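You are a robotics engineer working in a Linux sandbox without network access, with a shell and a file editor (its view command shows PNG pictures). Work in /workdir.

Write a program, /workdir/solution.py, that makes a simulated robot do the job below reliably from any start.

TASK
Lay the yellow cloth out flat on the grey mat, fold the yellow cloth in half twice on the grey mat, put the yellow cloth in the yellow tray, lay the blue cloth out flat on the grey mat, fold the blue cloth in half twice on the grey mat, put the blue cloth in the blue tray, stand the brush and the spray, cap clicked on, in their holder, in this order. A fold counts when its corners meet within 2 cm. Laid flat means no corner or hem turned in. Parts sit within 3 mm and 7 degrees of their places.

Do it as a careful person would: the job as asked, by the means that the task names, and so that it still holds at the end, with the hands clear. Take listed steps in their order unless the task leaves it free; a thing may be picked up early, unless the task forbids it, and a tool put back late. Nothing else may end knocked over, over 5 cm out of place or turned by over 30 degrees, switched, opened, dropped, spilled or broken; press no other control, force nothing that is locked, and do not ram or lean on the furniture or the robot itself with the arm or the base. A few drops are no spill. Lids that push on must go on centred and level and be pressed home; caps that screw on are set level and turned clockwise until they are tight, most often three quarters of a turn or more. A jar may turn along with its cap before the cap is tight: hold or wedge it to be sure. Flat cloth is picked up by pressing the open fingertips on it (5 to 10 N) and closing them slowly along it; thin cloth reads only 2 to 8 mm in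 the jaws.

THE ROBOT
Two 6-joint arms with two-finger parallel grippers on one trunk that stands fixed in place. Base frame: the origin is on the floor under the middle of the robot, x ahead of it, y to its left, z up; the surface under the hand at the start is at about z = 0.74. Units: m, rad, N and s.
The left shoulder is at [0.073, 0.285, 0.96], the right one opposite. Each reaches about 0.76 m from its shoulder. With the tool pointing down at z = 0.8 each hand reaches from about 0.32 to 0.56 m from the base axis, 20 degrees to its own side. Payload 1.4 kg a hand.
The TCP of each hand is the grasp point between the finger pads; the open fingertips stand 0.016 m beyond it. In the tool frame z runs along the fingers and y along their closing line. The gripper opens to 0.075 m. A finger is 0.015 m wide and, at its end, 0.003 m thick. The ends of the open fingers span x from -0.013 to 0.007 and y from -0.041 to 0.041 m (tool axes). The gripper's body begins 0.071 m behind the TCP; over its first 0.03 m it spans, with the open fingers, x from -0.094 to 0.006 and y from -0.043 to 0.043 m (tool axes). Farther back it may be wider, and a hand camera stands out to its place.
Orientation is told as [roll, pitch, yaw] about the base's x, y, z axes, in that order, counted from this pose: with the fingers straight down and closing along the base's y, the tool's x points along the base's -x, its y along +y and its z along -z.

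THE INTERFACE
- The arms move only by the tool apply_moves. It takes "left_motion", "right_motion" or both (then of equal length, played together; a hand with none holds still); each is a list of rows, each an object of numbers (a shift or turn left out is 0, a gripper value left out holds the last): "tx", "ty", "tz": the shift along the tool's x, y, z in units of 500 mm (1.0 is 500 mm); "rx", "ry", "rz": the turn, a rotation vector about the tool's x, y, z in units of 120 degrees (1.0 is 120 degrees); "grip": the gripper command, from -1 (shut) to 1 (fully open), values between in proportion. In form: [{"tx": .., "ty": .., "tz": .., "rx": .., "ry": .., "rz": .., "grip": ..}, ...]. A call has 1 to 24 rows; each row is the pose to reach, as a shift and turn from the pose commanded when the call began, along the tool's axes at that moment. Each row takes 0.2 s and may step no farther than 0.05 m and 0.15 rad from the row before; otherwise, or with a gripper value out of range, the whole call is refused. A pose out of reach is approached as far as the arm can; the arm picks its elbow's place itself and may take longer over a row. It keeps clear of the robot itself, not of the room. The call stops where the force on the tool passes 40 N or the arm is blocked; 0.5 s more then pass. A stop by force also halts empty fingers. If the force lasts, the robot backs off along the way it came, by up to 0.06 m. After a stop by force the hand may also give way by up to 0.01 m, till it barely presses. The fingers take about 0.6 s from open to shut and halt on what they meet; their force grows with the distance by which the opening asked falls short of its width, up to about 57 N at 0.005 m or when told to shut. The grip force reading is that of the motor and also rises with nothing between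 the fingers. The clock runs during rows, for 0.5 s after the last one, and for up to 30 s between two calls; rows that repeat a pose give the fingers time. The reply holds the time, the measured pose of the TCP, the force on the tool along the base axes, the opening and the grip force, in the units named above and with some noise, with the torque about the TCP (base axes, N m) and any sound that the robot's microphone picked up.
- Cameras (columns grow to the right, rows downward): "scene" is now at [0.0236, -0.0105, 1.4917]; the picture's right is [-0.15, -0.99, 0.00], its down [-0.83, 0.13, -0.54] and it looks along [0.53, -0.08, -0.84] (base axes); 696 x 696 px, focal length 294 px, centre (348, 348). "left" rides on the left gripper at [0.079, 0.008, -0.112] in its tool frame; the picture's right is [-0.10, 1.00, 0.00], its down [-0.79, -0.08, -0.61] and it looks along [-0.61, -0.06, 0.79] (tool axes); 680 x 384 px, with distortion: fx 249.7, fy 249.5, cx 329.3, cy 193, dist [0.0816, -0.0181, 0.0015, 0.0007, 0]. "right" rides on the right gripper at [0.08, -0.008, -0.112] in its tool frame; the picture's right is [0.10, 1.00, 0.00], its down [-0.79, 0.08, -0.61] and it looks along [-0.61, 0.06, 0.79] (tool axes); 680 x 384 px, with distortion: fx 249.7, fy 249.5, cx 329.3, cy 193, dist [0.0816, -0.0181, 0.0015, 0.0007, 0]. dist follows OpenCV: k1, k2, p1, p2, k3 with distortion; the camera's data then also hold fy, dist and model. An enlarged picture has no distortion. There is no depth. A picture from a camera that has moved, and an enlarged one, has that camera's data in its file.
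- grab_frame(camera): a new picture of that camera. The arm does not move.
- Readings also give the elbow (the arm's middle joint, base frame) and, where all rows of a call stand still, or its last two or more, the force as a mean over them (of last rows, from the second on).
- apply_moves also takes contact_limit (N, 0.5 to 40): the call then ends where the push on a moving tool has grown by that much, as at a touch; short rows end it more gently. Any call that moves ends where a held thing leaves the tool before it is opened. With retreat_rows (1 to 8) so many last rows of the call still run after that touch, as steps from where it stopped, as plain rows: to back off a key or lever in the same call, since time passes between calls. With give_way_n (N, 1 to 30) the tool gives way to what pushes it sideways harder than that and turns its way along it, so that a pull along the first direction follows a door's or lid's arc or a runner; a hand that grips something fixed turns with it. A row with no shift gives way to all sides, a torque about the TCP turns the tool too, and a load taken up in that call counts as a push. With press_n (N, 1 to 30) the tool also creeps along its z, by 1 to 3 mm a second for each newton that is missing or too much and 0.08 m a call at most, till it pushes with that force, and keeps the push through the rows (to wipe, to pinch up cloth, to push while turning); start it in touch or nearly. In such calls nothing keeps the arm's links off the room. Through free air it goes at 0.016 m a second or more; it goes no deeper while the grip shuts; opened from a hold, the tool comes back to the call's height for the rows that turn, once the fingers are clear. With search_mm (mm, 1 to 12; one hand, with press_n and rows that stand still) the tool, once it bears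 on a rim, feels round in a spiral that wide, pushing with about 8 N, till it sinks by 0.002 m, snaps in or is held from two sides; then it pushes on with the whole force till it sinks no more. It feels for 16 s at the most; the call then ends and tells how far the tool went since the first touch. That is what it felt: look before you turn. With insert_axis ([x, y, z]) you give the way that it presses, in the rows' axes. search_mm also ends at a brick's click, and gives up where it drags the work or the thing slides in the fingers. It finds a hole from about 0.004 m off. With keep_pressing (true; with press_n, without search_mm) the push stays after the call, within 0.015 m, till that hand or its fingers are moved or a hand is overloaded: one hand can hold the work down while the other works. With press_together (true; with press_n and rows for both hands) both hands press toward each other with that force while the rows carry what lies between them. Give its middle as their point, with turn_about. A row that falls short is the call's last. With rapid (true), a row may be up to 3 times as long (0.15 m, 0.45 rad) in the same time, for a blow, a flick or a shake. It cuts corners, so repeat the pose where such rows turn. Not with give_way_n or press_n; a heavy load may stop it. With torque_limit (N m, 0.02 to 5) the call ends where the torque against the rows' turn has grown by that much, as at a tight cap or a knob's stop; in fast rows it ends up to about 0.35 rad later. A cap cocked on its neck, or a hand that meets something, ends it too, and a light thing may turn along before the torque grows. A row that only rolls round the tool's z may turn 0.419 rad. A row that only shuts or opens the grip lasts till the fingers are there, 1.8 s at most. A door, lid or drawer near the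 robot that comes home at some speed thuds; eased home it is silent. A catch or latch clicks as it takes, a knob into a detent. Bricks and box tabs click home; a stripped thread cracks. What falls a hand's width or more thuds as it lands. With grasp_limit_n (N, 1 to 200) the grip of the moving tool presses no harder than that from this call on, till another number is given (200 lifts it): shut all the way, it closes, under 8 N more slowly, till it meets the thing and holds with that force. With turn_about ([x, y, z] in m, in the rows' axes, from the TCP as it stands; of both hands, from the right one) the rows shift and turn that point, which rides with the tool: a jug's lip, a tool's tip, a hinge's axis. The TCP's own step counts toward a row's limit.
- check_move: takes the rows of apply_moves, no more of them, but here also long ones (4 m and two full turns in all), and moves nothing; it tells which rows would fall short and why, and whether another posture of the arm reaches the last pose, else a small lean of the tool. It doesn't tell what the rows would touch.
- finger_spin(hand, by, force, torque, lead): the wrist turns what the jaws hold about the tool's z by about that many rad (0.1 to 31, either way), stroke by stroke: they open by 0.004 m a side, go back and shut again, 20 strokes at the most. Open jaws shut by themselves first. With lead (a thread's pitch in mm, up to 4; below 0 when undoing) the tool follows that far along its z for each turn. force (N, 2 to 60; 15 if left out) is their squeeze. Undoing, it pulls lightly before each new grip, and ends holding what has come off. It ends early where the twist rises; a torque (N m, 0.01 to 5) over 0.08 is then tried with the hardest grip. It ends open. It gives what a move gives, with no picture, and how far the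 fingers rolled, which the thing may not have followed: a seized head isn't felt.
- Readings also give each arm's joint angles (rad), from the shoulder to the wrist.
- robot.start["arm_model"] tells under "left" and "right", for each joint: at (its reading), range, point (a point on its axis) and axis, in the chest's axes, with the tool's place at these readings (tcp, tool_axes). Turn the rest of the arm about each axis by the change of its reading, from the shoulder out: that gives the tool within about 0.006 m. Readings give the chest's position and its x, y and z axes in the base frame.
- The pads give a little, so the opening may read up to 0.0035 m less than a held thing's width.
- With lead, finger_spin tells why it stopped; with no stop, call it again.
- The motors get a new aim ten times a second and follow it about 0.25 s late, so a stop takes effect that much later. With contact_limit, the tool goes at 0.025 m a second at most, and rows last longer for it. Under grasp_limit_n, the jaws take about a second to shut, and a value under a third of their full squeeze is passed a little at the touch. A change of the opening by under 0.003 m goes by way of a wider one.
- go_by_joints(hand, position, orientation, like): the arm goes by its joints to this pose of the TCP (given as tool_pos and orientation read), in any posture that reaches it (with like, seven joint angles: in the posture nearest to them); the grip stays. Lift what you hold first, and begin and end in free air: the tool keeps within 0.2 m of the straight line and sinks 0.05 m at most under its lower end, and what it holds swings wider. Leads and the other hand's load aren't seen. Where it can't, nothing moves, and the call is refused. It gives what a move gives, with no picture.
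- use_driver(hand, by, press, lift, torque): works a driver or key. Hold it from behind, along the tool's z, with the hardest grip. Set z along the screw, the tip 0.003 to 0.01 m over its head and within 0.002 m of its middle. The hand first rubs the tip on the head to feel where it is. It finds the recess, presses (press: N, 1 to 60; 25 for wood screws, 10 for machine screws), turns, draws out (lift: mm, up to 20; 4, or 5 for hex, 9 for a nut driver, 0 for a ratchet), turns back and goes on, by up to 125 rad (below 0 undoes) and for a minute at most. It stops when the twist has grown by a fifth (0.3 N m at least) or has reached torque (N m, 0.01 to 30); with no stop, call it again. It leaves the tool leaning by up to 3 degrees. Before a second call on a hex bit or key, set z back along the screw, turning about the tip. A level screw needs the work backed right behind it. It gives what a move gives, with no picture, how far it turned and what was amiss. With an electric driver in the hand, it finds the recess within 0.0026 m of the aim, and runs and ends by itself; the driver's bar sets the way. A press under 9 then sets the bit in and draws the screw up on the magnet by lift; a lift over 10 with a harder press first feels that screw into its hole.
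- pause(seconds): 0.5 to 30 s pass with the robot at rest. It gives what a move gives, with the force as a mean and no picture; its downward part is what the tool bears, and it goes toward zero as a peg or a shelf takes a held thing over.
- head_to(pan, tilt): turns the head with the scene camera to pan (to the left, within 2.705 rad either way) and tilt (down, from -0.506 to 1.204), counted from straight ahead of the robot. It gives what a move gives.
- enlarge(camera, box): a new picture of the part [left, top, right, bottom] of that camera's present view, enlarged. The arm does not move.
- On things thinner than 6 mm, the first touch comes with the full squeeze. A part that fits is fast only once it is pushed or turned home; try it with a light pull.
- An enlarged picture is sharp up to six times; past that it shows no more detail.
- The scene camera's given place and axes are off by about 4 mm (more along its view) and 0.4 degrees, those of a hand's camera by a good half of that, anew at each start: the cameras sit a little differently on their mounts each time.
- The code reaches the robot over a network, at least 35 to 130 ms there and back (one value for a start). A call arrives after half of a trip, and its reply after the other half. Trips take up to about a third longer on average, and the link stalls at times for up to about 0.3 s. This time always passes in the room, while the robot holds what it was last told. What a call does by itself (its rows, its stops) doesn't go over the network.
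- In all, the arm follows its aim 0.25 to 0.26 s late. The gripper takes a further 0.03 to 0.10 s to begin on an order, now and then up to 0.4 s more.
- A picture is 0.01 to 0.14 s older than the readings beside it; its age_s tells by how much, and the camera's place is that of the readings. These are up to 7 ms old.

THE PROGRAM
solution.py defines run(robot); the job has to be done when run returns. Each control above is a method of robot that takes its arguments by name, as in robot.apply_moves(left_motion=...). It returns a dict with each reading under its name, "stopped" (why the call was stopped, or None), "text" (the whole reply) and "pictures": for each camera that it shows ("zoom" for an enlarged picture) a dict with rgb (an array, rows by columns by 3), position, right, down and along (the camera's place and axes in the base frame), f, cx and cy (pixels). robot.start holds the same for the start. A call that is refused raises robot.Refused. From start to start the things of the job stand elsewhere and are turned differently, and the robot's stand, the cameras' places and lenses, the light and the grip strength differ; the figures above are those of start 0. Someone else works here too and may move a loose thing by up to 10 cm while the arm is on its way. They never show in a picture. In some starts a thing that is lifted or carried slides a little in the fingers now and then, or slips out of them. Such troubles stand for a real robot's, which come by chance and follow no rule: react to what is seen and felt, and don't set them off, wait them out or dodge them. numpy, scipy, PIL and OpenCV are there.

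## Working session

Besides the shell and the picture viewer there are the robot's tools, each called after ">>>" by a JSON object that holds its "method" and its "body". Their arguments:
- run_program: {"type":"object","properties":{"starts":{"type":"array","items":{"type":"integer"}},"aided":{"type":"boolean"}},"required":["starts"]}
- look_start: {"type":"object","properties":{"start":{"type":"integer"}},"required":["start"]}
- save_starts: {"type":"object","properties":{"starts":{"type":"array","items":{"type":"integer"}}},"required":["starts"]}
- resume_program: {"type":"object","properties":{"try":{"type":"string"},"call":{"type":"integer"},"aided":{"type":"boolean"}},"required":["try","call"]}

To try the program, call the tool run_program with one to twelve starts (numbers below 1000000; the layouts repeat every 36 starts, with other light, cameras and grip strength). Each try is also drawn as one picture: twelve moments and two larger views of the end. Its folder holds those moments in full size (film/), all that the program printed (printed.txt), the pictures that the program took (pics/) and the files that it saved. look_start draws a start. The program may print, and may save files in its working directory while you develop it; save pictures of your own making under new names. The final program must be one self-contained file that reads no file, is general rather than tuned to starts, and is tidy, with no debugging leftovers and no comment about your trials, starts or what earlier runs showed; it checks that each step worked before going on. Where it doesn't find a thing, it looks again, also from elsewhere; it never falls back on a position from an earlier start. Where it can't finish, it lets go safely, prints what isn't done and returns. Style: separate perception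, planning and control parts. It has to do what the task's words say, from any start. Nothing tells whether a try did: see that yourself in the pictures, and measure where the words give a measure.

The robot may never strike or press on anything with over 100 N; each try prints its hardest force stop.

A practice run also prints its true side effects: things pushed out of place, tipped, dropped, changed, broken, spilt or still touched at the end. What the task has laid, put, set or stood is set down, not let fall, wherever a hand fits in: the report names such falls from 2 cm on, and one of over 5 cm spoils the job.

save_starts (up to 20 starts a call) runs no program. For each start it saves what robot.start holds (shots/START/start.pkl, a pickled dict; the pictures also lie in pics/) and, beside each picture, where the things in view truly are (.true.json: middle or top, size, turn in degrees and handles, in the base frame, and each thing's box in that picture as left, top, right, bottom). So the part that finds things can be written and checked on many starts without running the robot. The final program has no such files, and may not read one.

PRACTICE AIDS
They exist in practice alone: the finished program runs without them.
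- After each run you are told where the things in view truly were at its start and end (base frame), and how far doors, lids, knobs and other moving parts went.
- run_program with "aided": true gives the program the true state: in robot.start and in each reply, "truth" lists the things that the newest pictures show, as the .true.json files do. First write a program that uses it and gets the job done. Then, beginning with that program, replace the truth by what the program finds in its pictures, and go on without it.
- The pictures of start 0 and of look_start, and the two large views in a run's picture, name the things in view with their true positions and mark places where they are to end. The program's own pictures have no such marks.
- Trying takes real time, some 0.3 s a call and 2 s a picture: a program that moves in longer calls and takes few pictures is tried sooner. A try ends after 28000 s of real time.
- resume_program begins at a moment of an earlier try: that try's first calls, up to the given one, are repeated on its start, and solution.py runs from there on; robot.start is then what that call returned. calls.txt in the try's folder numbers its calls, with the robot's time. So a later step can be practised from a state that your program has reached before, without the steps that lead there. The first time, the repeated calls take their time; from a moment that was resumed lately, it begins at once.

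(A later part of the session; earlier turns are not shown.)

```bash
cd /workdir && cat dev/q11.py && cat dev/q12.py && cat src/30_cloth.py
```

```text
"""q11.py RUNS which a b: fold1 / over / fold2 / last wipe in one fixed frame; which = NO, OK or ALL."""
import sys; sys.path.insert(0,'/workdir/dev')
from sq import *
ims=[]
for run in sys.argv[1].split(','):
 for d in sorted(glob.glob(f'/workdir/runs/{run}_*')):
  L=looks(d)
  for i in range(len(L)-3):
    if [x[1] for x in L[i:i+3]]!=['fold1','over','fold2']: continue
    j=i+2
    while j+1<len(L) and L[j+1][1] in ('fold2','pile_wipe'): j+=1
    col=L[i][0]; s=np.array([1.,0]); c=np.array([0,1. if col=='yellow' else -1.]); C=[S.find_cloth(S.LOAD(f'{d}/d{n-1:03d}_{nm}.pk'),col) for _,nm,n,_ in L[i:i+3]+[L[j]]]; Q=[S.Quad(x) for x in C]
    q=Q[0]; O=q.corners[q.corner(-s-c)]; c=S.unit(q.midpoints[q.facing(c)]-q.midpoints[q.facing(-c)]); s=S.left_of(c)*np.sign(S.left_of(c)[0])
    ok="OK" if S.is_quartered(C[3],Q[3],s,c) else "NO"
    if sys.argv[2] not in (ok,'ALL'): continue
    row=[]
    for j,cl in enumerate(C):
        w=350 if j==0 else 200; P=O+(np.arange(200)[::-1]*0.0008-0.014)[:,None,None]*s+(np.arange(w)[::-1]*0.0008-(0.012 if j==0 else 0.04))[None,:,None]*c
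        im=cl.view.sample(cl.view.rgb,np.dstack([P,np.full(P.shape[:2],S.TABLE+0.002)])); im=np.clip(170*(im/np.median(cl.view.rgb[cl.mask>0].max(-1)))**1.5,0,255).astype(np.uint8)
        cv2.drawMarker(im,(w-(15 if j==0 else 50),199-17),(255,255,255),0,14,1); row.append(im)
    P=S.piles(C[3],Q[3],c,4); print(d[-3:],L[i][2],ok,{k==Q[3].corner(-s-c):round(p.gap*1e3) for k,p in P.items()},(Q[3].lengths*1e3).round(),(Q[3].corner_gaps*1e3).round(),round(Q[3].hem_gaps.max()*1e3))
    im=np.hstack(row); cv2.putText(im,f'{d[-3:]} {L[i][2]} {ok}',(3,14),0,0.5,(255,255,255),1); ims.append(im)
a,b=map(int,sys.argv[3:5]); sheet(ims[a:b],2)
"""q12.py RUNS: fold-2 geometry numbers."""
import sys; sys.path.insert(0,'/workdir/dev')
from sq import *
R=[]
for run in sys.argv[1].split(','):
 for d in sorted(glob.glob(f'/workdir/runs/{run}_*')):
  T=open(d+'/log.txt').read().split('\n')
  for i,l in enumerate(T):
    m=re.match(r" fold2 (\S+) \{'(\w)\w+': \(\[(.*?)\], (\S+)\)",l)
    if not m: continue
    def cloth(l):
        s=re.match(r'SEEN (\w+) (\w+) d(\d+)',l); cl=S.find_cloth(S.LOAD(f'{d}/d{int(s[3])-1:03d}_{s[2]}.pk'),s[1]); return cl,S.Quad(cl)
    def tip(l): return np.array([float(x) for x in re.search(r'\[(.*?)\]',l)[1].split()])
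    j=next(k for k in range(i,len(T)) if re.match(r'SEEN \w+ fold2',T[k])); seg=T[i:j]
    c0,q0=cloth(T[i-2]); c1,q1=cloth(T[j]); on=S.along(np.radians(float(m[1]))); sp=S.left_of(on)*np.sign(S.left_of(on)[0])
    e0,e1=q0.midpoints[q0.facing(-on)],q0.midpoints[q0.facing(on)]
    cl=[x for x in seg if x.startswith(' closed')][-1]; ca=[x for x in seg if x.startswith(' carried')]
    h=(tip(cl)-e0)@on; endgap=(e1-tip(ca[0]))@on; lat=(tip(ca[0])-tip(cl))@sp; crease=(q1.midpoints[q1.facing(-on)]-e0)@on
    P=S.piles(c1,q1,-on,4); k=q1.corner(on-sp)
    if k not in P: continue
    o=[x for x in P if x!=k][0]; f=lambda p:[p.shift@on*1e3,-p.shift@sp*1e3]
    z=[float(re.search(r'z=(\S+)',x)[1]) for x in ca]; tilt=abs(float(re.search(r'tilt=(\S+)',ca[0])[1]))
    R.append((run,m[2]+('y' if on[1]<0 else 'b'),d[-3:],float(m[4]),np.round([h*1e3,endgap*1e3,lat*1e3,crease*1e3,*f(P[k]),*f(P[o]),P[k].gap*1e3,z[0],z[2],tilt,10*float(re.search(r'w=(\S+)',ca[0])[1])]).astype(int)))
print('held endgap lat crease | short across (open) short across (spine) gap z0 z2 tilt w')
for r in sorted(R,key=lambda r:r[:4]): print(*r[:4],' '.join(f'{v:4d}' for v in r[4]))
# ----------------------------------------------------------------------------
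# Perception: trays and cloths
# ----------------------------------------------------------------------------

COLOURS = {"yellow": (24, 122), "blue": (106, 95)}  # hue, least saturation
TRAY_HALF, TRAY_RIM, TRAY_FLOOR = 0.088, 0.02, 0.004
CLOTH_SIDE, CLOTH_HEIGHT = 0.25, 0.002
SPREAD_AREA, LAYERED_AREA = 0.044, 0.038  # a smaller cloth has no two free corners to count on
BULGE = 0.004  # by which a well-folded cloth looks larger than it is
SCATTER, SPARE = 0.02, 0.0025  # the most by which the corners of a fold may lie apart, and how well that is seen
SHARP = 0.25  # the least squareness of a free corner


def colour_mask(view, colour):
    hue, least = COLOURS[colour]
    hsv = cv2.cvtColor(cv2.GaussianBlur(view.rgb, (0, 0), 0.7), cv2.COLOR_RGB2HSV).astype(np.float32)
    return ((abs(wrap(hsv[..., 0] - hue, 180)) < 11) & (hsv[..., 1] > least) & (hsv[..., 2] > 25)).astype(np.uint8)


def hull_mask(view, points):
    hull = cv2.convexHull(np.round(view.project(points) * 8).astype(np.int32))
    return cv2.fillConvexPoly(np.zeros(view.rgb.shape[:2], np.uint8), hull, 1, shift=3)


def tray_box(tray, margin=0.0):
    return [at(place, height) for place in tray.place(SQUARE * (TRAY_HALF + margin)) for height in (0.0, TRAY_RIM)]


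def find_tray(view, colour):
    """The square of this colour that has a tray's size, or None."""
    mask = colour_mask(view, colour).astype(np.float32)
    grid = Grid(view.on_level(np.array(mask.shape[::-1]) / 2), 0.45, 0.003)
    top = view.sample(mask, grid.points(TRAY_RIM / 2))
    size, best = int(2 * TRAY_HALF / grid.step), (0.0, None)
    for yaw in np.radians(np.arange(-45, 45, 5)):
        turn = cv2.getRotationMatrix2D(tuple((np.array(top.shape) - 1) / 2), -np.degrees(yaw), 1.0)
        upright = cv2.warpAffine(top, turn, top.shape)
        inside, near, far = (cv2.blur(upright, (n, n)) * n * n for n in (size - 2, size + 4, size + 10))
        score = 3 * inside / (size - 2) ** 2 - 2 - (far - near) / (12 * size + 84)
        row, column = np.unravel_index(score.argmax(), score.shape)
        pixel = cv2.invertAffineTransform(turn) @ [column, row, 1]
        best = max(best, (score.max(), Square(grid.place(pixel), yaw)), key=lambda pair: pair[0])
    return refine_tray(view, mask, best[1]) if best[0] > 0.35 else None


def tray_is_at(view, colour, tray):
    return colour_mask(view, colour)[hull_mask(view, tray_box(tray, -0.003)) > 0].mean() > 0.95


def refine_tray(view, mask, tray):
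    """Fit the tray's silhouette to the mask's border."""
    inner = cv2.distanceTransform(mask.astype(np.uint8), cv2.DIST_L2, 5)
    distance = cv2.distanceTransform(1 - mask.astype(np.uint8), cv2.DIST_L2, 5) - inner
    shares = np.linspace(0.12, 0.88, 15)[:, None]

    def gaps(x):
        square, points = Square(x[:2], x[2]), []
        corners = square.place(SQUARE * TRAY_HALF)
        for a, b in zip(corners, np.roll(corners, -1, 0)):
            faces_camera = left_of(b - a) @ (view.pose.p[:2] - a) < 0
            points += [at(place, 0.002 if faces_camera else TRAY_RIM) for place in a + shares * (b - a)]
        return ndimage.map_coordinates(distance, view.project(points).T[::-1], order=1, mode="nearest")

    x = least_squares(gaps, [*tray.middle, tray.yaw], loss="cauchy", f_scale=2.0, x_scale=[0.01, 0.01, 0.1]).x
    return Square(x[:2], x[2])


def resampled(loop, step=0.001):
    closed = np.vstack([loop, loop[:1]])
    length = np.r_[0, np.cumsum(np.linalg.norm(np.diff(closed, axis=0), axis=1))]
    marks = np.arange(0, length[-1], step)
    return np.stack([np.interp(marks, length, closed[:, k]) for k in (0, 1)], 1)


def signed_area(loop):
    return 0.5 * float(np.sum(loop[:, 0] * np.roll(loop[:, 1], -1) - loop[:, 1] * np.roll(loop[:, 0], -1)))


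@dataclass
class Corner:
    """A sharp turn of a cloth's outline, which runs counterclockwise."""
    place: np.ndarray
    index: int
    edges: np.ndarray  # directions of the outline's two arms: the one before, the one after
    angle: float
    square: float  # near 1 for a sharp right angle
    quality: float  # near 1 if it also lies flat and single

    @property
    def inward(self):
        return unit(self.edges.sum(0))


@dataclass
class Hem:
    """A stretch of the outline that may be a hem between two corners."""
    ends: np.ndarray
    ways: np.ndarray  # its direction from each end
    length: float
    score: float  # above 0 for a likely one


class Cloth:
    """A cloth as one picture shows it, laid onto the table's plane."""

    def __init__(self, view, mask, hidden, height):
        self.view, self.mask, self.height = view, mask, height
        contour = max(cv2.findContours(mask, cv2.RETR_EXTERNAL, cv2.CHAIN_APPROX_NONE)[0], key=len)[:, 0]
        contour = ndimage.gaussian_filter1d(contour.astype(float), 1.0, axis=0, mode="wrap")
        outline = resampled(view.on_level(contour, height)[:, :2])
        self.outline = outline if signed_area(outline) > 0 else outline[::-1]
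        self.area = signed_area(self.outline)
        self.grid = Grid((outline.min(0) + outline.max(0)) / 2, np.ptp(outline, axis=0) / 2 + 0.02, 0.001)
        self.filled = cv2.fillPoly(np.zeros(self.grid.shape, np.uint8),
                                   [np.round(self.grid.pixel(outline)).astype(np.int32)], 1)
        self.depth = cv2.distanceTransform(self.filled, cv2.DIST_L2, 5) * self.grid.step
        self.middle = self.grid.place(np.argwhere(self.filled).mean(0)[::-1])
        self.top = view.sample(view.rgb, self.grid.points(height))
        self.creases = self._creases()
        pixels = np.round(view.project([at(place, height) for place in self.outline])).astype(int)
        pixels = np.clip(pixels, 0, np.array(mask.shape[::-1]) - 1)
        self.cut = cv2.dilate(hidden, np.ones((9, 9), np.uint8))[pixels[:, 1], pixels[:, 0]] > 0
        self.corners = self._corners()

    def _creases(self):
        """The steepness of the shading within the outline, in shares of the brightness per millimetre."""
        inside = (self.depth > 0.0025).astype(np.float32)
        light = np.log(self.top.max(-1).astype(np.float32) + 5)
        smooth = cv2.GaussianBlur(light * inside, (0, 0), 1.5) / (cv2.GaussianBlur(inside, (0, 0), 1.5) + 1e-6)
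        return np.hypot(*np.gradient(smooth)) * inside

    def stretch(self, index, first, last):
        return self.outline[np.arange(index + first, index + last, np.sign(last - first)) % len(self.outline)]

    def _angles(self, span):
        before, after = (np.roll(self.outline, k, 0) - self.outline for k in (span, -span))
        return (np.arctan2(*before.T[::-1]) - np.arctan2(*after.T[::-1])) % (2 * np.pi)

    def _corners(self):
        sharp, wide = self._angles(9), self._angles(30)
        turn = sharp + self._angles(18)
        peaks = (turn == ndimage.minimum_filter1d(turn, 21, mode="wrap")) & (np.minimum(sharp, wide + 0.2) < 2.5)
        corners = []
        for index in np.nonzero(peaks & ~ndimage.maximum_filter1d(self.cut, 21, mode="wrap"))[0]:
            arms = [self.stretch(index, 3 * way, 22 * way) for way in (-1, 1)]
            edges = np.array([unit(arm[-7:].mean(0) - arm[:7].mean(0)) for arm in arms])
            angle = (heading(edges[0]) - heading(edges[1])) % (2 * np.pi)
            place = self.outline[index]
            if 0.5 < angle < 2.4:
                normals = np.array([left_of(edge) for edge in edges])
                meeting = np.linalg.solve(normals, [n @ arm.mean(0) for n, arm in zip(normals, arms)])
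                place = meeting if norm(meeting - place) < 0.005 else place
            shape = np.array([(sharp[index] - 1.68) / 0.3, (angle - np.pi / 2) / 0.25, (wide[index] - np.pi / 2) / 0.35])
            near = (np.linalg.norm(self.grid.points()[..., :2] - place, axis=-1) < 0.04) & (self.depth > 0.003)
            creased = np.percentile(self.creases[near], 92) if near.any() else 1.0
            square = float(np.exp(-shape @ shape / 4))
            corners.append(Corner(place, int(index), edges, angle, square, square / (1 + (creased / 0.03) ** 2)))
        return corners

    def hems(self):
        """Stretches between two corners, scored by how long, straight and smooth they are."""
        hems = []
        for a, b in itertools.permutations([corner for corner in self.corners if corner.angle < 2.6], 2):
            count, chord, line = (b.index - a.index) % len(self.outline), norm(b.place - a.place), unit(b.place - a.place)
            if not 0.12 < chord < CLOTH_SIDE + 0.018 or not 100 < count < 330:
                continue
            points = self.stretch(a.index, 0, count)
            insets = (points - a.place) @ left_of(line)
            band = points[count // 8:-count // 8:2, None] + np.outer([0.004, 0.008, 0.014, 0.022], left_of(line))
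            rough = np.minimum(self.grid.look_up(self.creases, band), 0.05).mean()
            length = min(CLOTH_SIDE, chord + 0.6 * (count / 1000 - chord) * (insets.min() > -0.015))
            ends = sum(0.6 * c.square + 0.3 * c.quality - 0.5 * max(0.0, c.angle - 1.9) for c in (a, b))
            score = 8 * (length - CLOTH_SIDE) + 25 * insets.min() - 6 * insets.max() - 50 * rough + ends
            ways = np.array([unit(points[55] - points[8]), unit(points[-55] - points[-8])])
            hems.append(Hem(np.array([a.place, b.place]), ways, length, float(score)))
        return hems

    def places(self, inset):
        """All places that lie so far within the outline."""
        return self.grid.place(np.argwhere(self.depth > inset)[:, ::-1])

    def core(self, inset):
        """The corners of what lies so far within the outline."""
        places = (1000 * self.places(inset)).astype(np.float32)
        return cv2.approxPolyDP(cv2.convexHull(places), 4, True)[:, 0].astype(float) / 1000 if len(places) else []

    def pleat_share(self, start, end):
        """How far along this side of the cloth, as a share, its shading is the roughest."""
        shares, inward = np.linspace(0.08, 0.92, 40), left_of(unit(end - start))
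        inward = inward * np.sign(inward @ (self.middle - start))
        places = start + shares[:, None, None] * (end - start) + np.array([0.02, 0.04, 0.06, 0.08])[:, None] * inward
        weights = self.grid.look_up(self.creases, places).mean(1) ** 2 + 1e-9
        return float(weights @ shares / weights.sum())

    def halfway(self, start, end):
        """The middle of a side, counting the length that a ripple takes up."""
        hidden = max(0.0, CLOTH_SIDE + 0.004 - norm(end - start))
        return (start + end) / 2 + unit(end - start) * hidden / 2 * np.clip((self.pleat_share(start, end) - 0.5) / 0.15, -1, 1)

    def top_layer(self, yaw, height):
        """The places of the uppermost layer: what a small square covers that slides about on it without crossing an edge."""
        grid = Grid(self.middle, np.ptp(self.outline, axis=0) / 2 + 0.02, 0.0005)
        inside = self.view.sample(self.mask, grid.points(height)) > 0
        light = np.log(self.view.sample(self.view.rgb, grid.points(height)).sum(-1, dtype=np.float32) + 20)
        down, right = np.gradient(cv2.GaussianBlur(light, (0, 0), 1.0) - cv2.GaussianBlur(light, (0, 0), 4.0))
        edges = np.sqrt(np.hypot(*(cv2.GaussianBlur(part, (0, 0), 2.0) for part in (right ** 2 - down ** 2, 2 * right * down))))
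        _, labels, stats, _ = cv2.connectedComponentsWithStats((edges > 3.3 * np.median(edges[inside])).astype(np.uint8))
        smooth = inside & ((labels == 0) | (stats[labels, cv2.CC_STAT_AREA] < 40))
        probe, grown = (cv2.fillConvexPoly(np.zeros((61, 61), np.uint8), np.round(30 - turned(SQUARE * half, yaw)[:, ::-1]).astype(np.int32), 1)
                        for half in (15, 20))
        count, labels, stats, _ = cv2.connectedComponentsWithStats(cv2.erode(smooth.astype(np.uint8), probe))
        if count < 2:
            return self.middle[None]
        top = cv2.dilate((labels == 1 + stats[1:, cv2.CC_STAT_AREA].argmax()).astype(np.uint8), grown)
        return grid.place(max(cv2.findContours(top, cv2.RETR_EXTERNAL, cv2.CHAIN_APPROX_NONE)[0], key=len)[:, 0])

    def tip(self, place):
        """The sharp, free corner at this place, or None."""
        tips = [corner for corner in self.corners if norm(corner.place - place) < 0.016 and corner.square > SHARP]
        return max(tips, key=lambda corner: corner.square, default=None)


class Quad:
    """Four straight hems fitted to a cloth's outline, counterclockwise."""

    def __init__(self, cloth):
        outline = cloth.outline
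        corners = cv2.boxPoints(cv2.minAreaRect(outline.astype(np.float32))).astype(float)
        corners = corners if signed_area(corners) > 0 else corners[::-1]
        for _ in range(3):
            shares, insets = self._measure(corners, outline)
            lines = []
            for k, start in enumerate(corners):
                mine = (abs(insets).argmin(0) == k) & (abs(shares[k] - 0.5) < 0.4)
                points = outline[mine] if mine.sum() > 10 else np.array([start, corners[(k + 1) % 4]])
                line = cv2.fitLine((1000 * points).astype(np.float32), cv2.DIST_HUBER, 0, 0.01, 0.01).ravel()
                lines.append([*left_of(line[:2]), left_of(line[:2]) @ line[2:] / 1000])
            pairs = np.stack([np.roll(lines, 1, 0), lines], 1)
            if abs(np.linalg.det(pairs[..., :2])).min() < 0.5:
                break
            corners = np.linalg.solve(pairs[..., :2], pairs[..., 2:])[..., 0]
        shares, insets = self._measure(corners, outline)
        self.corners, self.middle = corners, corners.mean(0)
        self.lengths = np.linalg.norm(np.roll(corners, -1, 0) - corners, axis=1)
        self.midpoints = (np.roll(corners, -1, 0) + corners) / 2
        self.corner_gaps = np.maximum(np.linalg.norm(outline[:, None] - corners, axis=-1).min(0), 0.0)
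        self.hem_gaps = np.array([np.max(abs(insets[k]), initial=0.0,
                                         where=(abs(insets).argmin(0) == k) & (abs(shares[k] - 0.5) < 0.4))
                                  for k in range(4)])

    @staticmethod
    def _measure(corners, points):
        """For each hem and point: how far along the hem it lies, as a share, and how far inside."""
        hems = np.roll(corners, -1, 0) - corners
        offsets = points - corners[:, None]
        lengths = np.linalg.norm(hems, axis=1, keepdims=True) + 1e-9
        return ((offsets * hems[:, None]).sum(-1) / lengths ** 2,
                (offsets * (hems[:, ::-1] * [-1, 1])[:, None]).sum(-1) / lengths)

    def inward(self, k):
        return unit(unit(self.corners[k - 1] - self.corners[k]) + unit(self.corners[(k + 1) % 4] - self.corners[k]))

    def hem(self, k, cloth):
        """This side as a hem, between the cloth's nearest points to its corners."""
        corners = np.roll(self.corners, -k, 0)[:2]
        way = unit(corners[1] - corners[0])
        ends = cloth.outline[np.linalg.norm(cloth.outline[:, None] - corners, axis=-1).argmin(0)]
        flaw = self.corner_gaps[k] + self.corner_gaps[(k + 1) % 4] + self.hem_gaps[k]
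        return Hem(ends, np.array([way, -way]), min(CLOTH_SIDE, self.lengths[k]), -12 * flaw + 8 * min(0.0, self.lengths[k] - CLOTH_SIDE))

    def corner(self, way):
        """The number of the corner that lies farthest this way."""
        return int(np.argmax(self.corners @ way))

    def facing(self, way):
        """The number of the hem that lies farthest this way."""
        return int(np.argmax([left_of(unit(self.corners[k] - self.corners[(k + 1) % 4])) @ way for k in range(4)]))


def is_spread(cloth, quad):
    """Whether the cloth lies single and four-sided, though it may be pleated or have a tip turned in."""
    return cloth.area > SPREAD_AREA and quad.hem_gaps.max() < 0.022 and 0.17 < quad.lengths.min() and quad.lengths.max() < 0.29


def has_full_size(cloth, quad):
    """Whether its hems are straight and of their whole length, whatever the tips are like."""
    ends = np.array([cloth.tip(corner).place if cloth.tip(corner) else corner for corner in quad.corners])
    sides = np.linalg.norm(ends - np.roll(ends, 1, 0), axis=1) - CLOTH_SIDE
    return sides.min() > -0.015 and sides.max() < 0.014 and cloth.area > 0.0607 and quad.hem_gaps.max() < 0.0095


def farthest(places, way):
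    return places[(places @ way).argmax()]


@dataclass
class Pile:
    """The corners that a fold lays on one another."""
    top: np.ndarray  # the place of the uppermost
    shift: np.ndarray  # the way from there to the others
    gap: float  # how far apart they lie, covered ones too


def piles(cloth, quad, fold, layers):
    """The two piles opposite the fold that lies this way, by the number of their corner."""
    first, found = quad.facing(-fold), {}
    top = cloth.top_layer(heading(quad.inward(first)) + np.pi / 4, cloth.height + (layers - 1) * CLOTH_HEIGHT)
    for k, root in np.array([[first, first - 1], [first + 1, first + 2]]) % 4:
        corners = np.array([farthest(top, -quad.inward(k))] + [farthest(cloth.outline, -turned(quad.inward(k), turn)) for turn in (-0.35, 0.35)])
        lengths = np.linalg.norm(corners - quad.corners[root], axis=1)
        covered = max(0.0, lengths[0] + lengths.max() - CLOTH_SIDE - BULGE)
        found[k] = Pile(corners[0], corners[1:].mean(0) - corners[0] + covered * fold,
                        max(covered, np.linalg.norm(corners - corners[:, None], axis=-1).max()))
    return found


def is_halved(cloth, quad, spine):
    """Whether the cloth lies double with its fold this way, and its corners meet in pairs."""
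    sides = np.roll(quad.lengths, -quad.facing(spine)) - [CLOTH_SIDE, CLOTH_SIDE / 2] * 2
    return (abs(sides - BULGE).max() < 0.018 and quad.corner_gaps.max() < 0.016 and quad.hem_gaps.max() < 0.014
            and all(pile.gap < SCATTER for pile in piles(cloth, quad, spine, 2).values()))


def has_quarter_size(quad, slack=0.0):
    return max(abs(quad.lengths - CLOTH_SIDE / 2 - BULGE).max(), quad.corner_gaps.max(), quad.hem_gaps.max() + 0.008) < SCATTER + slack


def is_quartered(cloth, quad, spine, crease):
    """Whether the cloth lies in four layers with its folds these ways, and its own corners meet with room to spare."""
    return has_quarter_size(quad) and all(pile.gap < SCATTER + (-SPARE if k == quad.corner(-spine - crease) else SPARE)
                                          for k, pile in piles(cloth, quad, crease, 4).items())


def lies_in(cloth, tray):
    return abs(tray.offset(cloth.outline)).max() < TRAY_HALF + 0.02


def is_stowed(cloth, quad, spine, crease, tray):
    """Whether the cloth lies within the tray, still folded."""
    return (lies_in(cloth, tray) and 0.012 < cloth.area < 0.021
            and any(k == quad.corner(-spine - crease) and pile.gap < SCATTER for k, pile in piles(cloth, quad, crease, 4).items()))


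def contact(cloth, tray):
    """The middle of where the cloth lies against the tray's rim or over it; None if it does not."""
    touching = abs(tray.offset(cloth.outline)).max(1) < TRAY_HALF + 0.012
    return cloth.outline[touching].mean(0) if touching.sum() > 8 else None


def overhang(mat, places):
    """How far these places reach beyond the mat."""
    return float(abs(mat.offset(places)).max() - MAT_HALF)


def find_cloth(view, colour, tray=None):
    """The largest patch of this colour outside its tray, or None."""
    hidden = np.zeros(view.rgb.shape[:2], np.uint8)
    hidden[[0, -1]] = hidden[:, [0, -1]] = 1
    if tray is not None:
        hidden |= hull_mask(view, tray_box(tray, 0.004))
    mask = cv2.morphologyEx(colour_mask(view, colour) & (1 - hidden), cv2.MORPH_OPEN, np.ones((2, 2), np.uint8))
    return largest_patch(view, np.maximum(mask, np.roll(mask, -1, (0, 1))) & colour_mask(view, colour) & (1 - hidden), hidden, CLOTH_HEIGHT)


def find_stowed_cloth(empty, view, colour):
    """The cloth in its tray, which is paler than the tray in a like picture of it empty; or None."""
    before, now = (np.ptp(np.log(cv2.GaussianBlur(picture.rgb, (0, 0), 1.5) + 8.0), axis=-1) for picture in (empty, view))
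    mask = colour_mask(view, colour) & ((before - now > 0.025) | (colour_mask(empty, colour) == 0))
    for operation, size in ((cv2.MORPH_OPEN, 3), (cv2.MORPH_CLOSE, 9), (cv2.MORPH_OPEN, 7)):
        mask = cv2.morphologyEx(mask, operation, np.ones((size, size), np.uint8))
    patches = sorted(cv2.findContours(mask, cv2.RETR_EXTERNAL, cv2.CHAIN_APPROX_SIMPLE)[0], key=cv2.contourArea)
    return largest_patch(view, cv2.fillPoly(mask, list(map(cv2.convexHull, patches[-1:])), 1), np.zeros_like(mask), 2 * TRAY_FLOOR)


def largest_patch(view, mask, hidden, height):
    count, labels, stats, _ = cv2.connectedComponentsWithStats(mask)
    if count < 2 or stats[1:, cv2.CC_STAT_AREA].max() < 600:
        return None
    return Cloth(view, (labels == 1 + stats[1:, cv2.CC_STAT_AREA].argmax()).astype(np.uint8), hidden, height)


def hangs_from(view, colour, tip):
    """Whether a hand's camera shows the cloth reaching up to the fingertips."""
    count, labels, stats, _ = cv2.connectedComponentsWithStats(colour_mask(view, colour))
    column, row = np.round(view.project([tip])[0]).astype(int)
    return any(stats[label, cv2.CC_STAT_AREA] > 1500 for label in set(labels[row - 15:row + 15, column - 75:column + 75].ravel()) - {0})


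def has_moved(before, now, colour):
    """Whether the later of two like pictures shows this colour where the earlier one does not."""
    new = (colour_mask(now, colour) > cv2.dilate(colour_mask(before, colour), np.ones((7, 7), np.uint8))) & (now.rgb.max(-1) > 60)
    return cv2.morphologyEx(new.astype(np.uint8), cv2.MORPH_OPEN, np.ones((3, 3), np.uint8)).sum() > 200
```

```bash
cd /workdir && cat src/45_clothplan.py
```

```text
# ----------------------------------------------------------------------------
# Planning: spreading, folding and stowing a cloth
# ----------------------------------------------------------------------------

HEM_INSET = 0.009  # of the outer fingertip from both hems at a corner
SKIM_INSET = 0.028  # of a pinch from the outline, where the lower layers are to be left lying
HANGING = CLOTH_SIDE - HEM_INSET - PINCH_OPENING  # the length of the cloth below the hands
TAUT = 0.012  # how much farther apart than the hem is long the soft arms are told to go
DRAG_HEIGHT, UNHOOK_HEIGHT, STOW_HEIGHT = 0.055, 0.125, 0.05
UNHOOK_GAP = 0.042  # a pinch nearer to a tray draws the cloth tight round its rim
WIPE_HEIGHT = 0.0045  # of the wiping finger at the end of its stroke
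EDGE_ROLL = 0.045  # lowers the finger that slides along the mat
EDGE_GAP = 0.01  # from the cloth, at which that finger is set down
FOLD_INSET = 0.014  # of a fold's pinch from the edge
FOLD_LEAD = 0.002  # by which the half that ends on top gains on the other
END_SHARE = 0.6  # of the way from the spine to the hems, at which the once-folded cloth's end is taken
END_HELD = 0.04  # how much of that end the jaws gather
END_ROLLS = (0.8, 0.65, 0.5, 0.25, 0.0)  # by which the hand turns along with that end, as far as it can
OVERSHOOT = 0.018  # by which it is carried farther, as the outer layer lags
RAMPS = (1.0, 0.55)  # shares of the full run-up for a shallow touchdown


@dataclass
class Carry:
    """A pinch by one or both hands, and the way they then go."""
    pinches: dict
    way: list  # poses per hand, step by step
    onward: np.ndarray  # the direction in which the cloth is laid down


@dataclass
class Grasp:
    """Two places by which to hang a cloth, whose bulk lies left of the line from the first to the second."""
    places: np.ndarray
    ways: np.ndarray  # the direction of the held edge from each place
    opening: float
    gap: float  # between the hands
    widest: float  # the gap up to which they feel for the cloth to come taut


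@dataclass
class Hang(Carry):
    """A carry with the cloth taut between the hands; its way down is planned once the gap between them is known."""
    grasp: Grasp
    yaws: dict
    end: np.ndarray  # where the middle between the hands ends
    ramp: float  # how much of the run-up for a shallow touchdown there is room for
    flipped: bool  # whether the cloth is laid on its other face

    def stations(self, gap):
        """The way down: the tail meets the table at a shallow angle, so that it is drawn out and not tucked under."""
        steps = [(HANGING + 0.03 + 0.06 * self.ramp, HANGING + 0.035), (HANGING + 0.02 + 0.055 * self.ramp, HANGING + 0.006),
                 (HANGING + 0.005 * self.ramp, HANGING - 0.022), (0.075, 0.06)]
        return [(self.end - self.onward * short, height, gap, 0.0) for short, height in steps]


@dataclass
class Slide:
    """Shut fingertips that press on the cloth and shift it."""
    pinches: dict
    shifts: dict


def pair_way(room, stations, yaws, leans):
    """Both hands' poses along stations of (middle, height, gap, turn), or None."""
    way = []
    for middle, height, gap, turn in stations:
        points = {hand: at(middle + SIDE[hand] * gap / 2 * along(np.pi / 2 + turn), height) for hand in HANDS}
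        holds = pair_of_holds(room, points, {hand: yaws[hand] + turn for hand in HANDS},
                              {hand: leans[hand] * along(yaws[hand] + turn) for hand in HANDS})
        if holds is None:
            return None
        way.append({hand: hold.pose() for hand, hold in holds.items()})
    halfway = ({hand: a[hand].towards(b[hand], 0.5) for hand in HANDS} for a, b in zip(way, way[1:]))
    return way if all(map(room.apart, halfway)) else None


def rising(start, end, count=3):
    """Stations from one to the other that gain their height and their gap early."""
    return [tuple(a + (min(1.0, 1.5 * share) if k in (1, 2) else share) * (b - a) for k, (a, b) in enumerate(zip(start, end)))
            for share in np.linspace(0, 1, count + 1)]


def station_of(pinches, height):
    left, right = (pinches[hand].place for hand in HANDS)
    return (left + right) / 2, height, norm(left - right), wrap(heading(left - right) - np.pi / 2)


def flat_places(mat):
    """Where a flat cloth is best laid: on the mat, or else near it."""
    y = np.clip(0.0, mat.middle[1] - 0.012, mat.middle[1] + 0.012)
    return [np.array([mat.middle[0] + x, y]) for x in (-0.005, -0.02, 0.012, -0.035, 0.03, 0.055, -0.06, 0.08)]


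def hem_grasp(hem):
    inward = np.array([left_of(hem.ways[0]), -left_of(hem.ways[1])])
    gap = min(CLOTH_SIDE, hem.length + 0.04) - 2 * HEM_INSET
    return Grasp(hem.ends + HEM_INSET * hem.ways + (HEM_INSET + PINCH_OPENING / 2) * inward, hem.ways, PINCH_OPENING, gap, gap)


def skim_grasps(cloth, held):
    """Grasps of the top layer alone, the best first: wide, far off the cloth's middle, and not at the edge last held."""
    options = []
    for a, b in itertools.permutations(cloth.core(SKIM_INSET), 2):
        way, gap = unit(b - a), min(norm(b - a), 0.2)
        offset = left_of(way) @ (cloth.middle - a)
        if gap > 0.085 and offset > -0.005:
            grasp = Grasp((a + b) / 2 + np.outer([-gap / 2, gap / 2], way), np.array([way, -way]), SKIM_OPENING, gap + TAUT, 0.26)
            options.append((gap + 2 * offset - 0.05 * np.clip(-held @ left_of(way), 0.0, 1.0) ** 4, grasp))
    return sorted(options, key=lambda option: -option[0])


def hanging_pinches(room, cloth, grasp, way):
    """Pinches for laying the held edge away from the robot (way 1) or toward it (-1), with cost and yaws; or None."""
    places, ways = (dict(zip(HANDS, pair[::-int(way)])) for pair in (grasp.places, grasp.ways))
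    if abs(wrap(heading(places["left"] - places["right"]) - np.pi / 2)) > 1.75:
        return None
    options = {}
    for hand in HANDS:
        best = heading(ways[hand])
        options[hand] = pinch_options(room, hand, cloth, places[hand], best + np.add.outer([0, np.pi], [-0.5, -0.25, 0, 0.25, 0.5]).ravel(),
                                      lambda yaw: 8 * wrap(yaw - best, np.pi) ** 2 + 1.7 * (np.cos(yaw - best) < 0), grasp.opening)
    pair = pair_of_pinches(room, options)
    return pair and (*pair, {hand: wrap(pair[1][hand].yaw - heading(ways[hand]) - SIDE[hand] * np.pi / 2) for hand in HANDS})


def spreading(room, hand, inner, yaw, onward):
    """Ways to open the jaws on the table while the inner finger stays at this place."""
    anchor = -np.sign(left_of(along(yaw)) @ onward)
    end = inner - anchor * PINCH_OPENING / 2 * left_of(along(yaw))
    rows = leaning_pinches(room, hand, [inner - 0.035 * onward, end], yaw, anchor=anchor)
    return [row[-1] for row in rows if abs(row[-1].yaw - yaw) < 1e-6]


def plain_way_down(room, hang, gap):
    """The way down, with this gap, to where the jaws just open; or None."""
    return pair_way(room, hang.stations(gap) + [(hang.end, 0.012, gap, 0.0)], hang.yaws, dict.fromkeys(HANDS, 0.1))


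def plan_laying(room, hang, gap):
    """The way down with this gap between the hands, and the pinches (if any) that are undone at its end; or None."""
    if hang.flipped:
        way = plain_way_down(room, hang, gap)
        return way and (way, {})
    spreads = [spreading(room, hand, hang.end + [0, SIDE[hand] * gap / 2], hang.yaws[hand], hang.onward) for hand in HANDS]
    spread = next((dict(zip(HANDS, pair)) for pair in itertools.product(*spreads)
                   if room.apart({hand: pinch.pose(0, 0) for hand, pinch in zip(HANDS, pair)})), None)
    way = spread and pair_way(room, hang.stations(gap), hang.yaws, {hand: spread[hand].lean for hand in HANDS})
    return way and (way, spread)


def plan_hang(room, cloth, grasp, flipped=False):
    """Lift the cloth by this grasp and lay it down on the mat. Returns the cost and the plan, or None."""
    plans = []
    for way in (1.0, -1.0):
        pair = hanging_pinches(room, cloth, grasp, -way if flipped else way)
        for ramp, (rank, target) in itertools.product(RAMPS, enumerate(flat_places(room.mat))) if pair else ():
            cost, pinches, yaws = pair
            onward, start = np.array([way, 0.0]), station_of(pinches, 0.04)
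            hang = Hang(pinches, [], onward, grasp, yaws, target + onward * (HANGING - CLOTH_SIDE / 2), ramp, flipped)
            laying = plan_laying(room, hang, grasp.gap)
            hang.way = laying and pair_way(room, rising(start, hang.stations(grasp.gap + TAUT)[0]), yaws,
                                           {hand: laying[1][hand].lean if laying[1] else 0.1 for hand in HANDS})
            if hang.way:
                plans.append((cost + 0.1 * rank + 2 * (1 - ramp) + 0.3 * abs(start[3]), hang))
                break
    return min(plans, key=lambda plan: plan[0], default=None)


def one_handed(room, hand, pinch, route, onward):
    """The carry along a route of (place, height, turn), or None."""
    holds = [reachable_hold(room, hand, at(place, height), pinch.yaw + turn) for place, height, turn in route]
    if all(holds) and all(room.way_in({hand: pose}) is not None for pose in (pinch.pose(0.04), holds[-1].pose())):
        return Carry({hand: pinch}, [{hand: hold.pose()} for hold in holds], onward)
    return None


def plan_drag(room, hand, cloth, corner, end):
    """Draw the cloth by a corner to this place; or None."""
    onward, best = unit(end - corner.place), heading(corner.inward) + np.pi / 2
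    turn = wrap(heading(onward) - heading(-corner.inward))
    options = pinch_options(room, hand, cloth, corner.place,
                            [best + more + half for more in (-0.6, -0.3, 0, 0.3, 0.6) for half in (0, np.pi)],
                            lambda yaw: 2 * wrap(yaw - best, np.pi) ** 2, NARROW_OPENING)
    plans = (one_handed(room, hand, pinch, [(pinch.place, DRAG_HEIGHT, 0.0), (end - 0.02 * onward, DRAG_HEIGHT, turn), (end, 0.012, turn)], onward)
             for _, pinch in options[:8])
    return next(filter(None, plans), None)


def plan_unhook(room, cloth, tray):
    """Lift the cloth's top layer straight up off a tray that it lies on or in, and draw it onto the mat; or None."""
    side, rim = np.sign(tray.middle[1] - room.mat.middle[1]), contact(cloth, tray)
    hand, places = "left" if side > 0 else "right", cloth.places(0.02)
    beyond = abs(tray.offset(places)).max(1) - TRAY_HALF
    places = places[beyond > UNHOOK_GAP if (beyond > UNHOOK_GAP).any() else beyond < -UNHOOK_GAP]
    if not len(places):
        return None
    place = places[np.linalg.norm(places - rim, axis=1).argmin()]
    for turn, beyond in itertools.product((0.0, 0.5, -0.5, 1.0, -1.0), (0.08, 0.04, 0.0, -0.05)):
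        end = room.mat.place([-0.01, -side * beyond])
        onward, clear = unit(end - place), place + 0.04 * unit(place - rim) + 0.04 * unit(end - place)
        route = [((place + rim) / 2, 0.045, 0.0), (rim, 0.075, 0.0), (rim, UNHOOK_HEIGHT, 0.0), (clear, UNHOOK_HEIGHT, 0.0),
                 (clear + 0.11 * onward, DRAG_HEIGHT, 0.0), (end - 0.02 * onward, DRAG_HEIGHT, 0.0), (end, 0.02, 0.0)]
        for pinch, in leaning_pinches(room, hand, [place], azimuth(room, hand, place) + turn, opening=SKIM_OPENING)[:2]:
            plan = one_handed(room, hand, pinch, route, onward)
            if plan:
                return plan
    return None


def sweeps(cloth, end, things):
    """Whether the cloth would be drawn over one of these places on its way."""
    hull = cv2.convexHull(np.vstack([cloth.outline[::5], end]).astype(np.float32))
    return any(cv2.pointPolygonTest(hull, (float(x), float(y)), True) > -0.008 for x, y in things)


def plan_opening_drag(room, cloth, things, shunned):
    """The drag onto the mat that is likeliest to open the cloth, rather not by a corner at the shunned places; or None."""
    options = []
    for corner in cloth.corners:
        merit = 0.5 * corner.quality + 0.2 * (2.2 - corner.angle) - sum(norm(corner.place - place) < 0.04 for place in shunned)
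        for offset in itertools.product(np.arange(-0.12, 0.13, 0.04), repeat=2):
            end = room.mat.place(offset)
            way = unit(end - corner.place)
            if norm(end - corner.place) > 0.08 and corner.angle < 2.3:
                cost = 6 * norm(end - 0.17 * way - room.mat.middle) - unit(corner.place - cloth.middle) @ way - merit
                options.append((cost + sweeps(cloth, end, things), corner, end))
    tried = []
    for _, corner, end in sorted(options, key=lambda option: option[0]):
        for hand in sorted(HANDS, key=lambda hand: -SIDE[hand] * (corner.place[1] + end[1] / 2)):
            base = room.arms[hand].base[:2]
            if max(norm(end - base), norm(corner.place - base) - 0.04) < 0.6 and tried.count((corner.index, hand)) < 4:
                tried.append((corner.index, hand))
                plan = plan_drag(room, hand, cloth, corner, end)
                if plan:
                    return plan
    return None


def touches(room, hand, spot, shift):
    """The ways to set shut fingertips on this spot and take them on by this shift, each with its cost, the cheapest first."""
    options = []
    for turn in (0, -0.5, 0.5, -1.0, 1.0):
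        yaw = azimuth(room, hand, spot) + turn
        place = spot + 0.004 * along(yaw)
        options += [(2 * (pinch.lean - 0.15) ** 2 + 0.2 * abs(turn), pinch) for pinch, _ in
                    leaning_pinches(room, hand, [place, place + shift], yaw, opening=0.0) if pinch.lean > 0.05]
    return sorted(options, key=lambda option: option[0])


def plan_slide(room, spots, shifts):
    """Both hands' fingertips on these two spots, to go on by these shifts; or None."""
    plans = []
    for order in ((0, 1), (1, 0)):
        if spots[order[0]][1] < spots[order[1]][1] - 0.06:
            continue
        pair = pair_of_pinches(room, {hand: touches(room, hand, spots[k], shifts[k]) for hand, k in zip(HANDS, order)})
        moves = {hand: shifts[k] for hand, k in zip(HANDS, order)}
        if pair and room.apart({hand: pinch.pose().moved(np.r_[moves[hand], 0.0]) for hand, pinch in pair[1].items()}):
            plans.append((pair[0], Slide(pair[1], moves)))
    return min(plans, key=lambda plan: plan[0])[1] if plans else None


def plan_unsnag(room, hand):
    """Lay a cloth that hangs from a parked hand across the mat, where the other hand can pin it; or None.

    Returns that carry, and poses in which the hand then tugs at the cloth this way and that.
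    """
    middle = np.array([min(room.mat.middle[0], 0.45), np.clip(room.mat.middle[1], -0.02, 0.08)])
    onward, parked = np.array([0.0, SIDE[hand]]), parking_pose(hand)
    slide = plan_slide(room, [middle + 0.14 * onward, middle], np.zeros((2, 2)))
    if not slide:
        return None
    above, down = parked.moved(np.r_[middle - 0.03 * onward - parked.tip[:2], 0.0]), slide.pinches[hand].pose(0.015)
    tugs = [tip_pose(at(middle + far * onward, height), rot(SIDE[hand] * turn * UP) @ down.R)
            for far, height, turn in ((0.25, 0.06, 0.0), (0.26, 0.09, -1.1), (0.25, 0.13, 0.6), (0.19, 0.19, 0.0))]
    return (Carry(slide.pinches, [{hand: pose} for pose in (above, above.moved(-0.15 * UP), down)], onward),
            [pose for pose in tugs if room.allows(hand, pose)])


def spot_within(cloth, start, way):
    """The first place from start along this way that has room for a fingertip on the cloth."""
    places = start + np.outer(np.arange(-0.01, 0.09, 0.001), way)
    return places[(cloth.grid.look_up(cloth.depth, places) > 0.008).argmax()]


def plan_stretch(room, cloth, quad):
    """Pin one end of the shortest side and pull at the other, nearer to the pleat, to draw that out; or None."""
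    k = int(quad.lengths.argmin())
    a, b, beyond_b, beyond_a = np.roll(quad.corners, -k, 0)
    if cloth.pleat_share(a, b) > 0.5:
        a, b, beyond_a, beyond_b = b, a, beyond_b, beyond_a
    for pulled, pinned in ((0.05, 0.05), (0.05, 0.25), (0.25, 0.25), (0.25, 0.5), (0.5, 0.5), (0.05, 0.6), (0.25, 0.9)):
        start, opposite, pin = a + pulled * (beyond_a - a), b + pulled * (beyond_b - b), b + pinned * (beyond_b - b)
        way, missing = unit(start - opposite), CLOTH_SIDE - norm(start - opposite)
        for back in (0.0, 0.06) if missing > 0.003 else ():
            spots = [spot_within(cloth, start, -way), spot_within(cloth, pin + (0.012 + back) * way, way)]
            plan = plan_slide(room, spots, [(missing + 0.006) * way, np.zeros(2)])
            if plan:
                return plan
    return None


def plan_corner_pull(room, cloth, quad, k):
    """Pin the cloth and pull a rumpled corner out along the diagonal; or None."""
    start, way = quad.corners[k], quad.inward(k)
    pull = -(min(quad.corner_gaps[k], 0.03) + 0.006) * way
    plans = (plan_slide(room, [spot_within(cloth, start, way), start + far * turned(way, angle)], [pull, np.zeros(2)])
             for far, angle in ((0.25, 0.0), (0.18, 0.0), (0.2, 0.45), (0.2, -0.45)))
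    return next(filter(None, plans), None)


def plan_wipe(room, edge, inward, inset):
    """A pinch to open toward this place of the outline, one finger pinning the cloth and the other wiping it out; or None."""
    options, opening = [], float(np.clip(inset, PINCH_OPENING, 0.07))
    for hand, half, turn in itertools.product(HANDS, (1, -1), (0.0, 0.35, -0.35)):
        way = turned(inward, turn)
        pinned = edge + inset * way
        rows = leaning_pinches(room, hand, [pinned, pinned - opening / 2 * way], heading(way) - half * np.pi / 2,
                               opening=opening, anchor=half, roll=-half * WIPE_HEIGHT / opening)
        options += [(abs(wrap(pinch.yaw - azimuth(room, hand, pinned))) + 2 * abs(pinch.lean - 0.1) + 4 * abs(turn), hand, pinch)
                    for _, pinch in rows]
    plans = ({hand: pinch} for _, hand, pinch in sorted(options, key=lambda option: option[0])[:6]
             if room.way_in({hand: pinch.pose(0.04, 0.0)}) is not None)
    return next(plans, None)


def plan_corner_wipe(room, cloth, quad, k):
    return plan_wipe(room, quad.corners[k], quad.inward(k), max(PINCH_OPENING, 2 * quad.corner_gaps[k] + 0.02))


def skew_of(quad, mat):
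    return wrap(heading(quad.midpoints[0] - quad.midpoints[2]) - mat.yaw, np.pi / 2)


def plan_shift(room, cloth, quad):
    """Draw the spread cloth toward the mat's middle, and square with it, by the two corners that lead; or None."""
    way = flat_places(room.mat)[0] - quad.middle
    k = quad.facing(way)
    ends = [(quad.corners[j], quad.inward(j)) for j in (k, (k + 1) % 4)]
    for share, inset in itertools.product((1.0, 0.5), (0.0, 0.2)):
        shift, turn = share * unit(way) * min(norm(way), 0.09), -share * np.clip(skew_of(quad, room.mat), -0.3, 0.3)
        spots = [spot_within(cloth, corner + inset * (other - corner), inward) for (corner, inward), (other, _) in zip(ends, ends[::-1])]
        plan = plan_slide(room, spots, [quad.middle + shift + turned(spot - quad.middle, turn) - spot for spot in spots])
        if plan:
            return plan
    return None


def fold_pinches(room, left, right):
    """Pinches that close across the line between these ends; or None."""
    options = {}
    for hand, end, way in zip(HANDS, (left, right), (unit(right - left), unit(left - right))):
        rows = leaning_pinches(room, hand, [end + FOLD_INSET * way], heading(way), opening=NARROW_OPENING)
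        options[hand] = sorted(((2 * (pinch.lean - 0.15) ** 2, pinch) for pinch, in rows), key=lambda option: option[0])
    pair = pair_of_pinches(room, options)
    return pair and pair[1]


def plan_fold(room, pinches, target, onward, ramp):
    """Lift a cloth double by pinches on its middle line and lay it down with its middle at target; or None."""
    start, pleat = station_of(pinches, 0.03), NARROW_OPENING / 2
    gap, turn = start[2] + 0.003, start[3] + wrap(heading(onward) - start[3], np.pi)
    length = CLOTH_SIDE / 2 - pleat
    end = target + onward * (length - CLOTH_SIDE / 4)
    steps = [(length + 0.11 * ramp, length + 0.02), (length + 0.015 + 0.05 * ramp, length + 0.003), (length + 0.02, length - 0.015),
             (length / 2 + 0.03, length / 2), (0.055, 0.03), (0.016, 0.026), (0.0, 0.009),
             (-0.004, 0.013), (-pleat - 0.008, 0.014)]  # the open jaws topple the pleat, clear of the upper layer
    stations = [(end - onward * short, height, gap, turn) for short, height in steps]
    yaws, leans = ({hand: value(pinch) for hand, pinch in pinches.items()}
                   for value in (lambda pinch: pinch.yaw - start[3], lambda pinch: pinch.lean))
    way = (pair_way(room, stations[:1], yaws, leans) and pair_way(room, stations[-1:], yaws, leans)
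           and pair_way(room, rising((start[0], length + 0.025, gap, start[3]), stations[0], 2) + stations[1:], yaws, leans))
    return way and Carry(pinches, [{hand: pinch.pose(0.03) for hand, pinch in pinches.items()}] + way, onward)


def plan_first_fold(room, cloth, quad, tray):
    """Fold the flat cloth and lay it on the mat where a hand can fold it again and draw it to the tray; or None."""
    far_left, near_left, near_right, far_right = np.roll(quad.corners, -quad.facing(np.array([0.0, 1.0])), 0)
    pinches = fold_pinches(room, *np.array([cloth.halfway(near_left, far_left), cloth.halfway(near_right, far_right)]) - [FOLD_LEAD, 0.0])
    trayward = np.sign(room.mat.offset(tray.middle)[1]) * np.array([-0.018, 0.0, 0.028])
    targets = room.mat.place(list(itertools.product(np.arange(-0.09, 0.1, 0.03), trayward)))
    strip = np.array([[1, -2], [1, 2], [-1, 2], [-1, -2]]) * CLOTH_SIDE / 3.7
    seconds = ((plan_second_fold(room, target + strip, tray), target) for target in targets if pinches and 0.37 < target[0] < 0.48)
    options = [(second[0] + 0.5 * (1 - ramp), ramp, target) for second, target in seconds if second for ramp in RAMPS]
    plans = (plan_fold(room, pinches, target, along(0.0), ramp) for _, ramp, target in sorted(options, key=lambda option: option[0]))
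    return next(filter(None, plans), None)


def edge_pinches(room, hand, edge, inward, held):
    """Pinches that gather all layers from outside this place of the outline, against a finger that stays so far within."""
    pinches, opening = [], held + EDGE_GAP
    for yaw in sorted(heading(inward) + np.array([1, -1]) * np.pi / 2, key=lambda yaw: abs(wrap(yaw - azimuth(room, hand, edge)))):
        anchor, place = np.sign(left_of(along(yaw)) @ inward), edge + (held - opening / 2) * inward + 0.002 * along(yaw)
        pinches += [pinch for pinch, in leaning_pinches(room, hand, [place], yaw, opening=opening, anchor=anchor, roll=anchor * EDGE_ROLL)]
    return pinches


def plan_second_fold(room, corners, tray):
    """Turn one end of the once-folded cloth, whose corners are given from its spine on, over onto the other; or None.

    Returns the cost, the carry and the wipe that opens the held edge. The closed corner is to face the tray.
    """
    ends = corners[:2] + END_SHARE * (corners[:1:-1] - corners[:2])
    start, end = sorted(ends, key=lambda place: norm(place - tray.middle))
    onward, spine = unit(end - start), corners[:2].mean(0)
    root, run = start + END_HELD * onward, norm(end - start) - 2 * END_HELD + OVERSHOOT
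    steps = [(0.1 * run, 0.03, 0.15), (0.29 * run, 0.062, 0.45), (0.5 * run, 0.078, 0.8), (0.75 * run, 0.064, 1.0),
             (0.95 * run, 0.036, 1.0), (run, 0.015, 1.0), (run + 0.01, 0.019, 1.0), (run + 0.045, 0.024, 0.8)]
    options = [(abs(pinch.lean - 0.1) + 3 * (END_ROLLS[0] - roll), hand, pinch, roll)
               for hand in HANDS for pinch in edge_pinches(room, hand, start, onward, END_HELD) for roll in END_ROLLS]
    for cost, hand, pinch, roll in sorted(options, key=lambda option: option[0]):
        way = [tip_pose(at(root + far * onward, height), tilted(-share * roll * onward) @ pinch.pose().R) for far, height, share in steps]
        if room.allows(hand, *way[::-1]) and room.way_in({hand: pinch.pose(0.04)}) is not None:
            return (plan_stow(room, spine, unit(onward - unit(spine - corners.mean(0))), tray)
                    and (cost, Carry({hand: pinch}, [{hand: pose} for pose in way], onward), plan_wipe(room, end, -onward, 0.06)))
    return None


def plan_pile_wipe(room, cloth, quad, k):
    return plan_wipe(room, farthest(cloth.outline, -quad.inward(k)), quad.inward(k), 0.065)


def plan_stow(room, corner, inward, tray):
    """Gather the folded cloth's closed corner from outside, and draw it over the rim and along the tray's diagonal; or None."""
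    hand = "left" if tray.middle[1] > room.mat.middle[1] else "right"
    onward = max((unit(turned(c, tray.yaw)) for c in SQUARE), key=lambda way: way @ unit(tray.middle - corner - 0.1 * inward))
    held, turn = PINCH_OPENING - EDGE_GAP, wrap(heading(onward) - heading(-inward))
    end = tray.middle + onward * (CLOTH_SIDE / 8 ** 0.5 - held + 0.012)
    for pinch in edge_pinches(room, hand, corner, inward, held):
        start = pinch.pose(0.03, 0.0).tip[:2]
        route = [(start - 0.015 * inward, STOW_HEIGHT, 0.0), (end - 0.2 * onward, STOW_HEIGHT, turn),
                 (end - 0.08 * onward, STOW_HEIGHT, turn), (end - 0.015 * onward, 0.034, turn), (end, TRAY_FLOOR + 0.008, turn)]
        if (start - route[1][0]) @ onward > 0:
            del route[1]
        plan = one_handed(room, hand, pinch, route, onward)
        if plan:
            return plan
    return None
```

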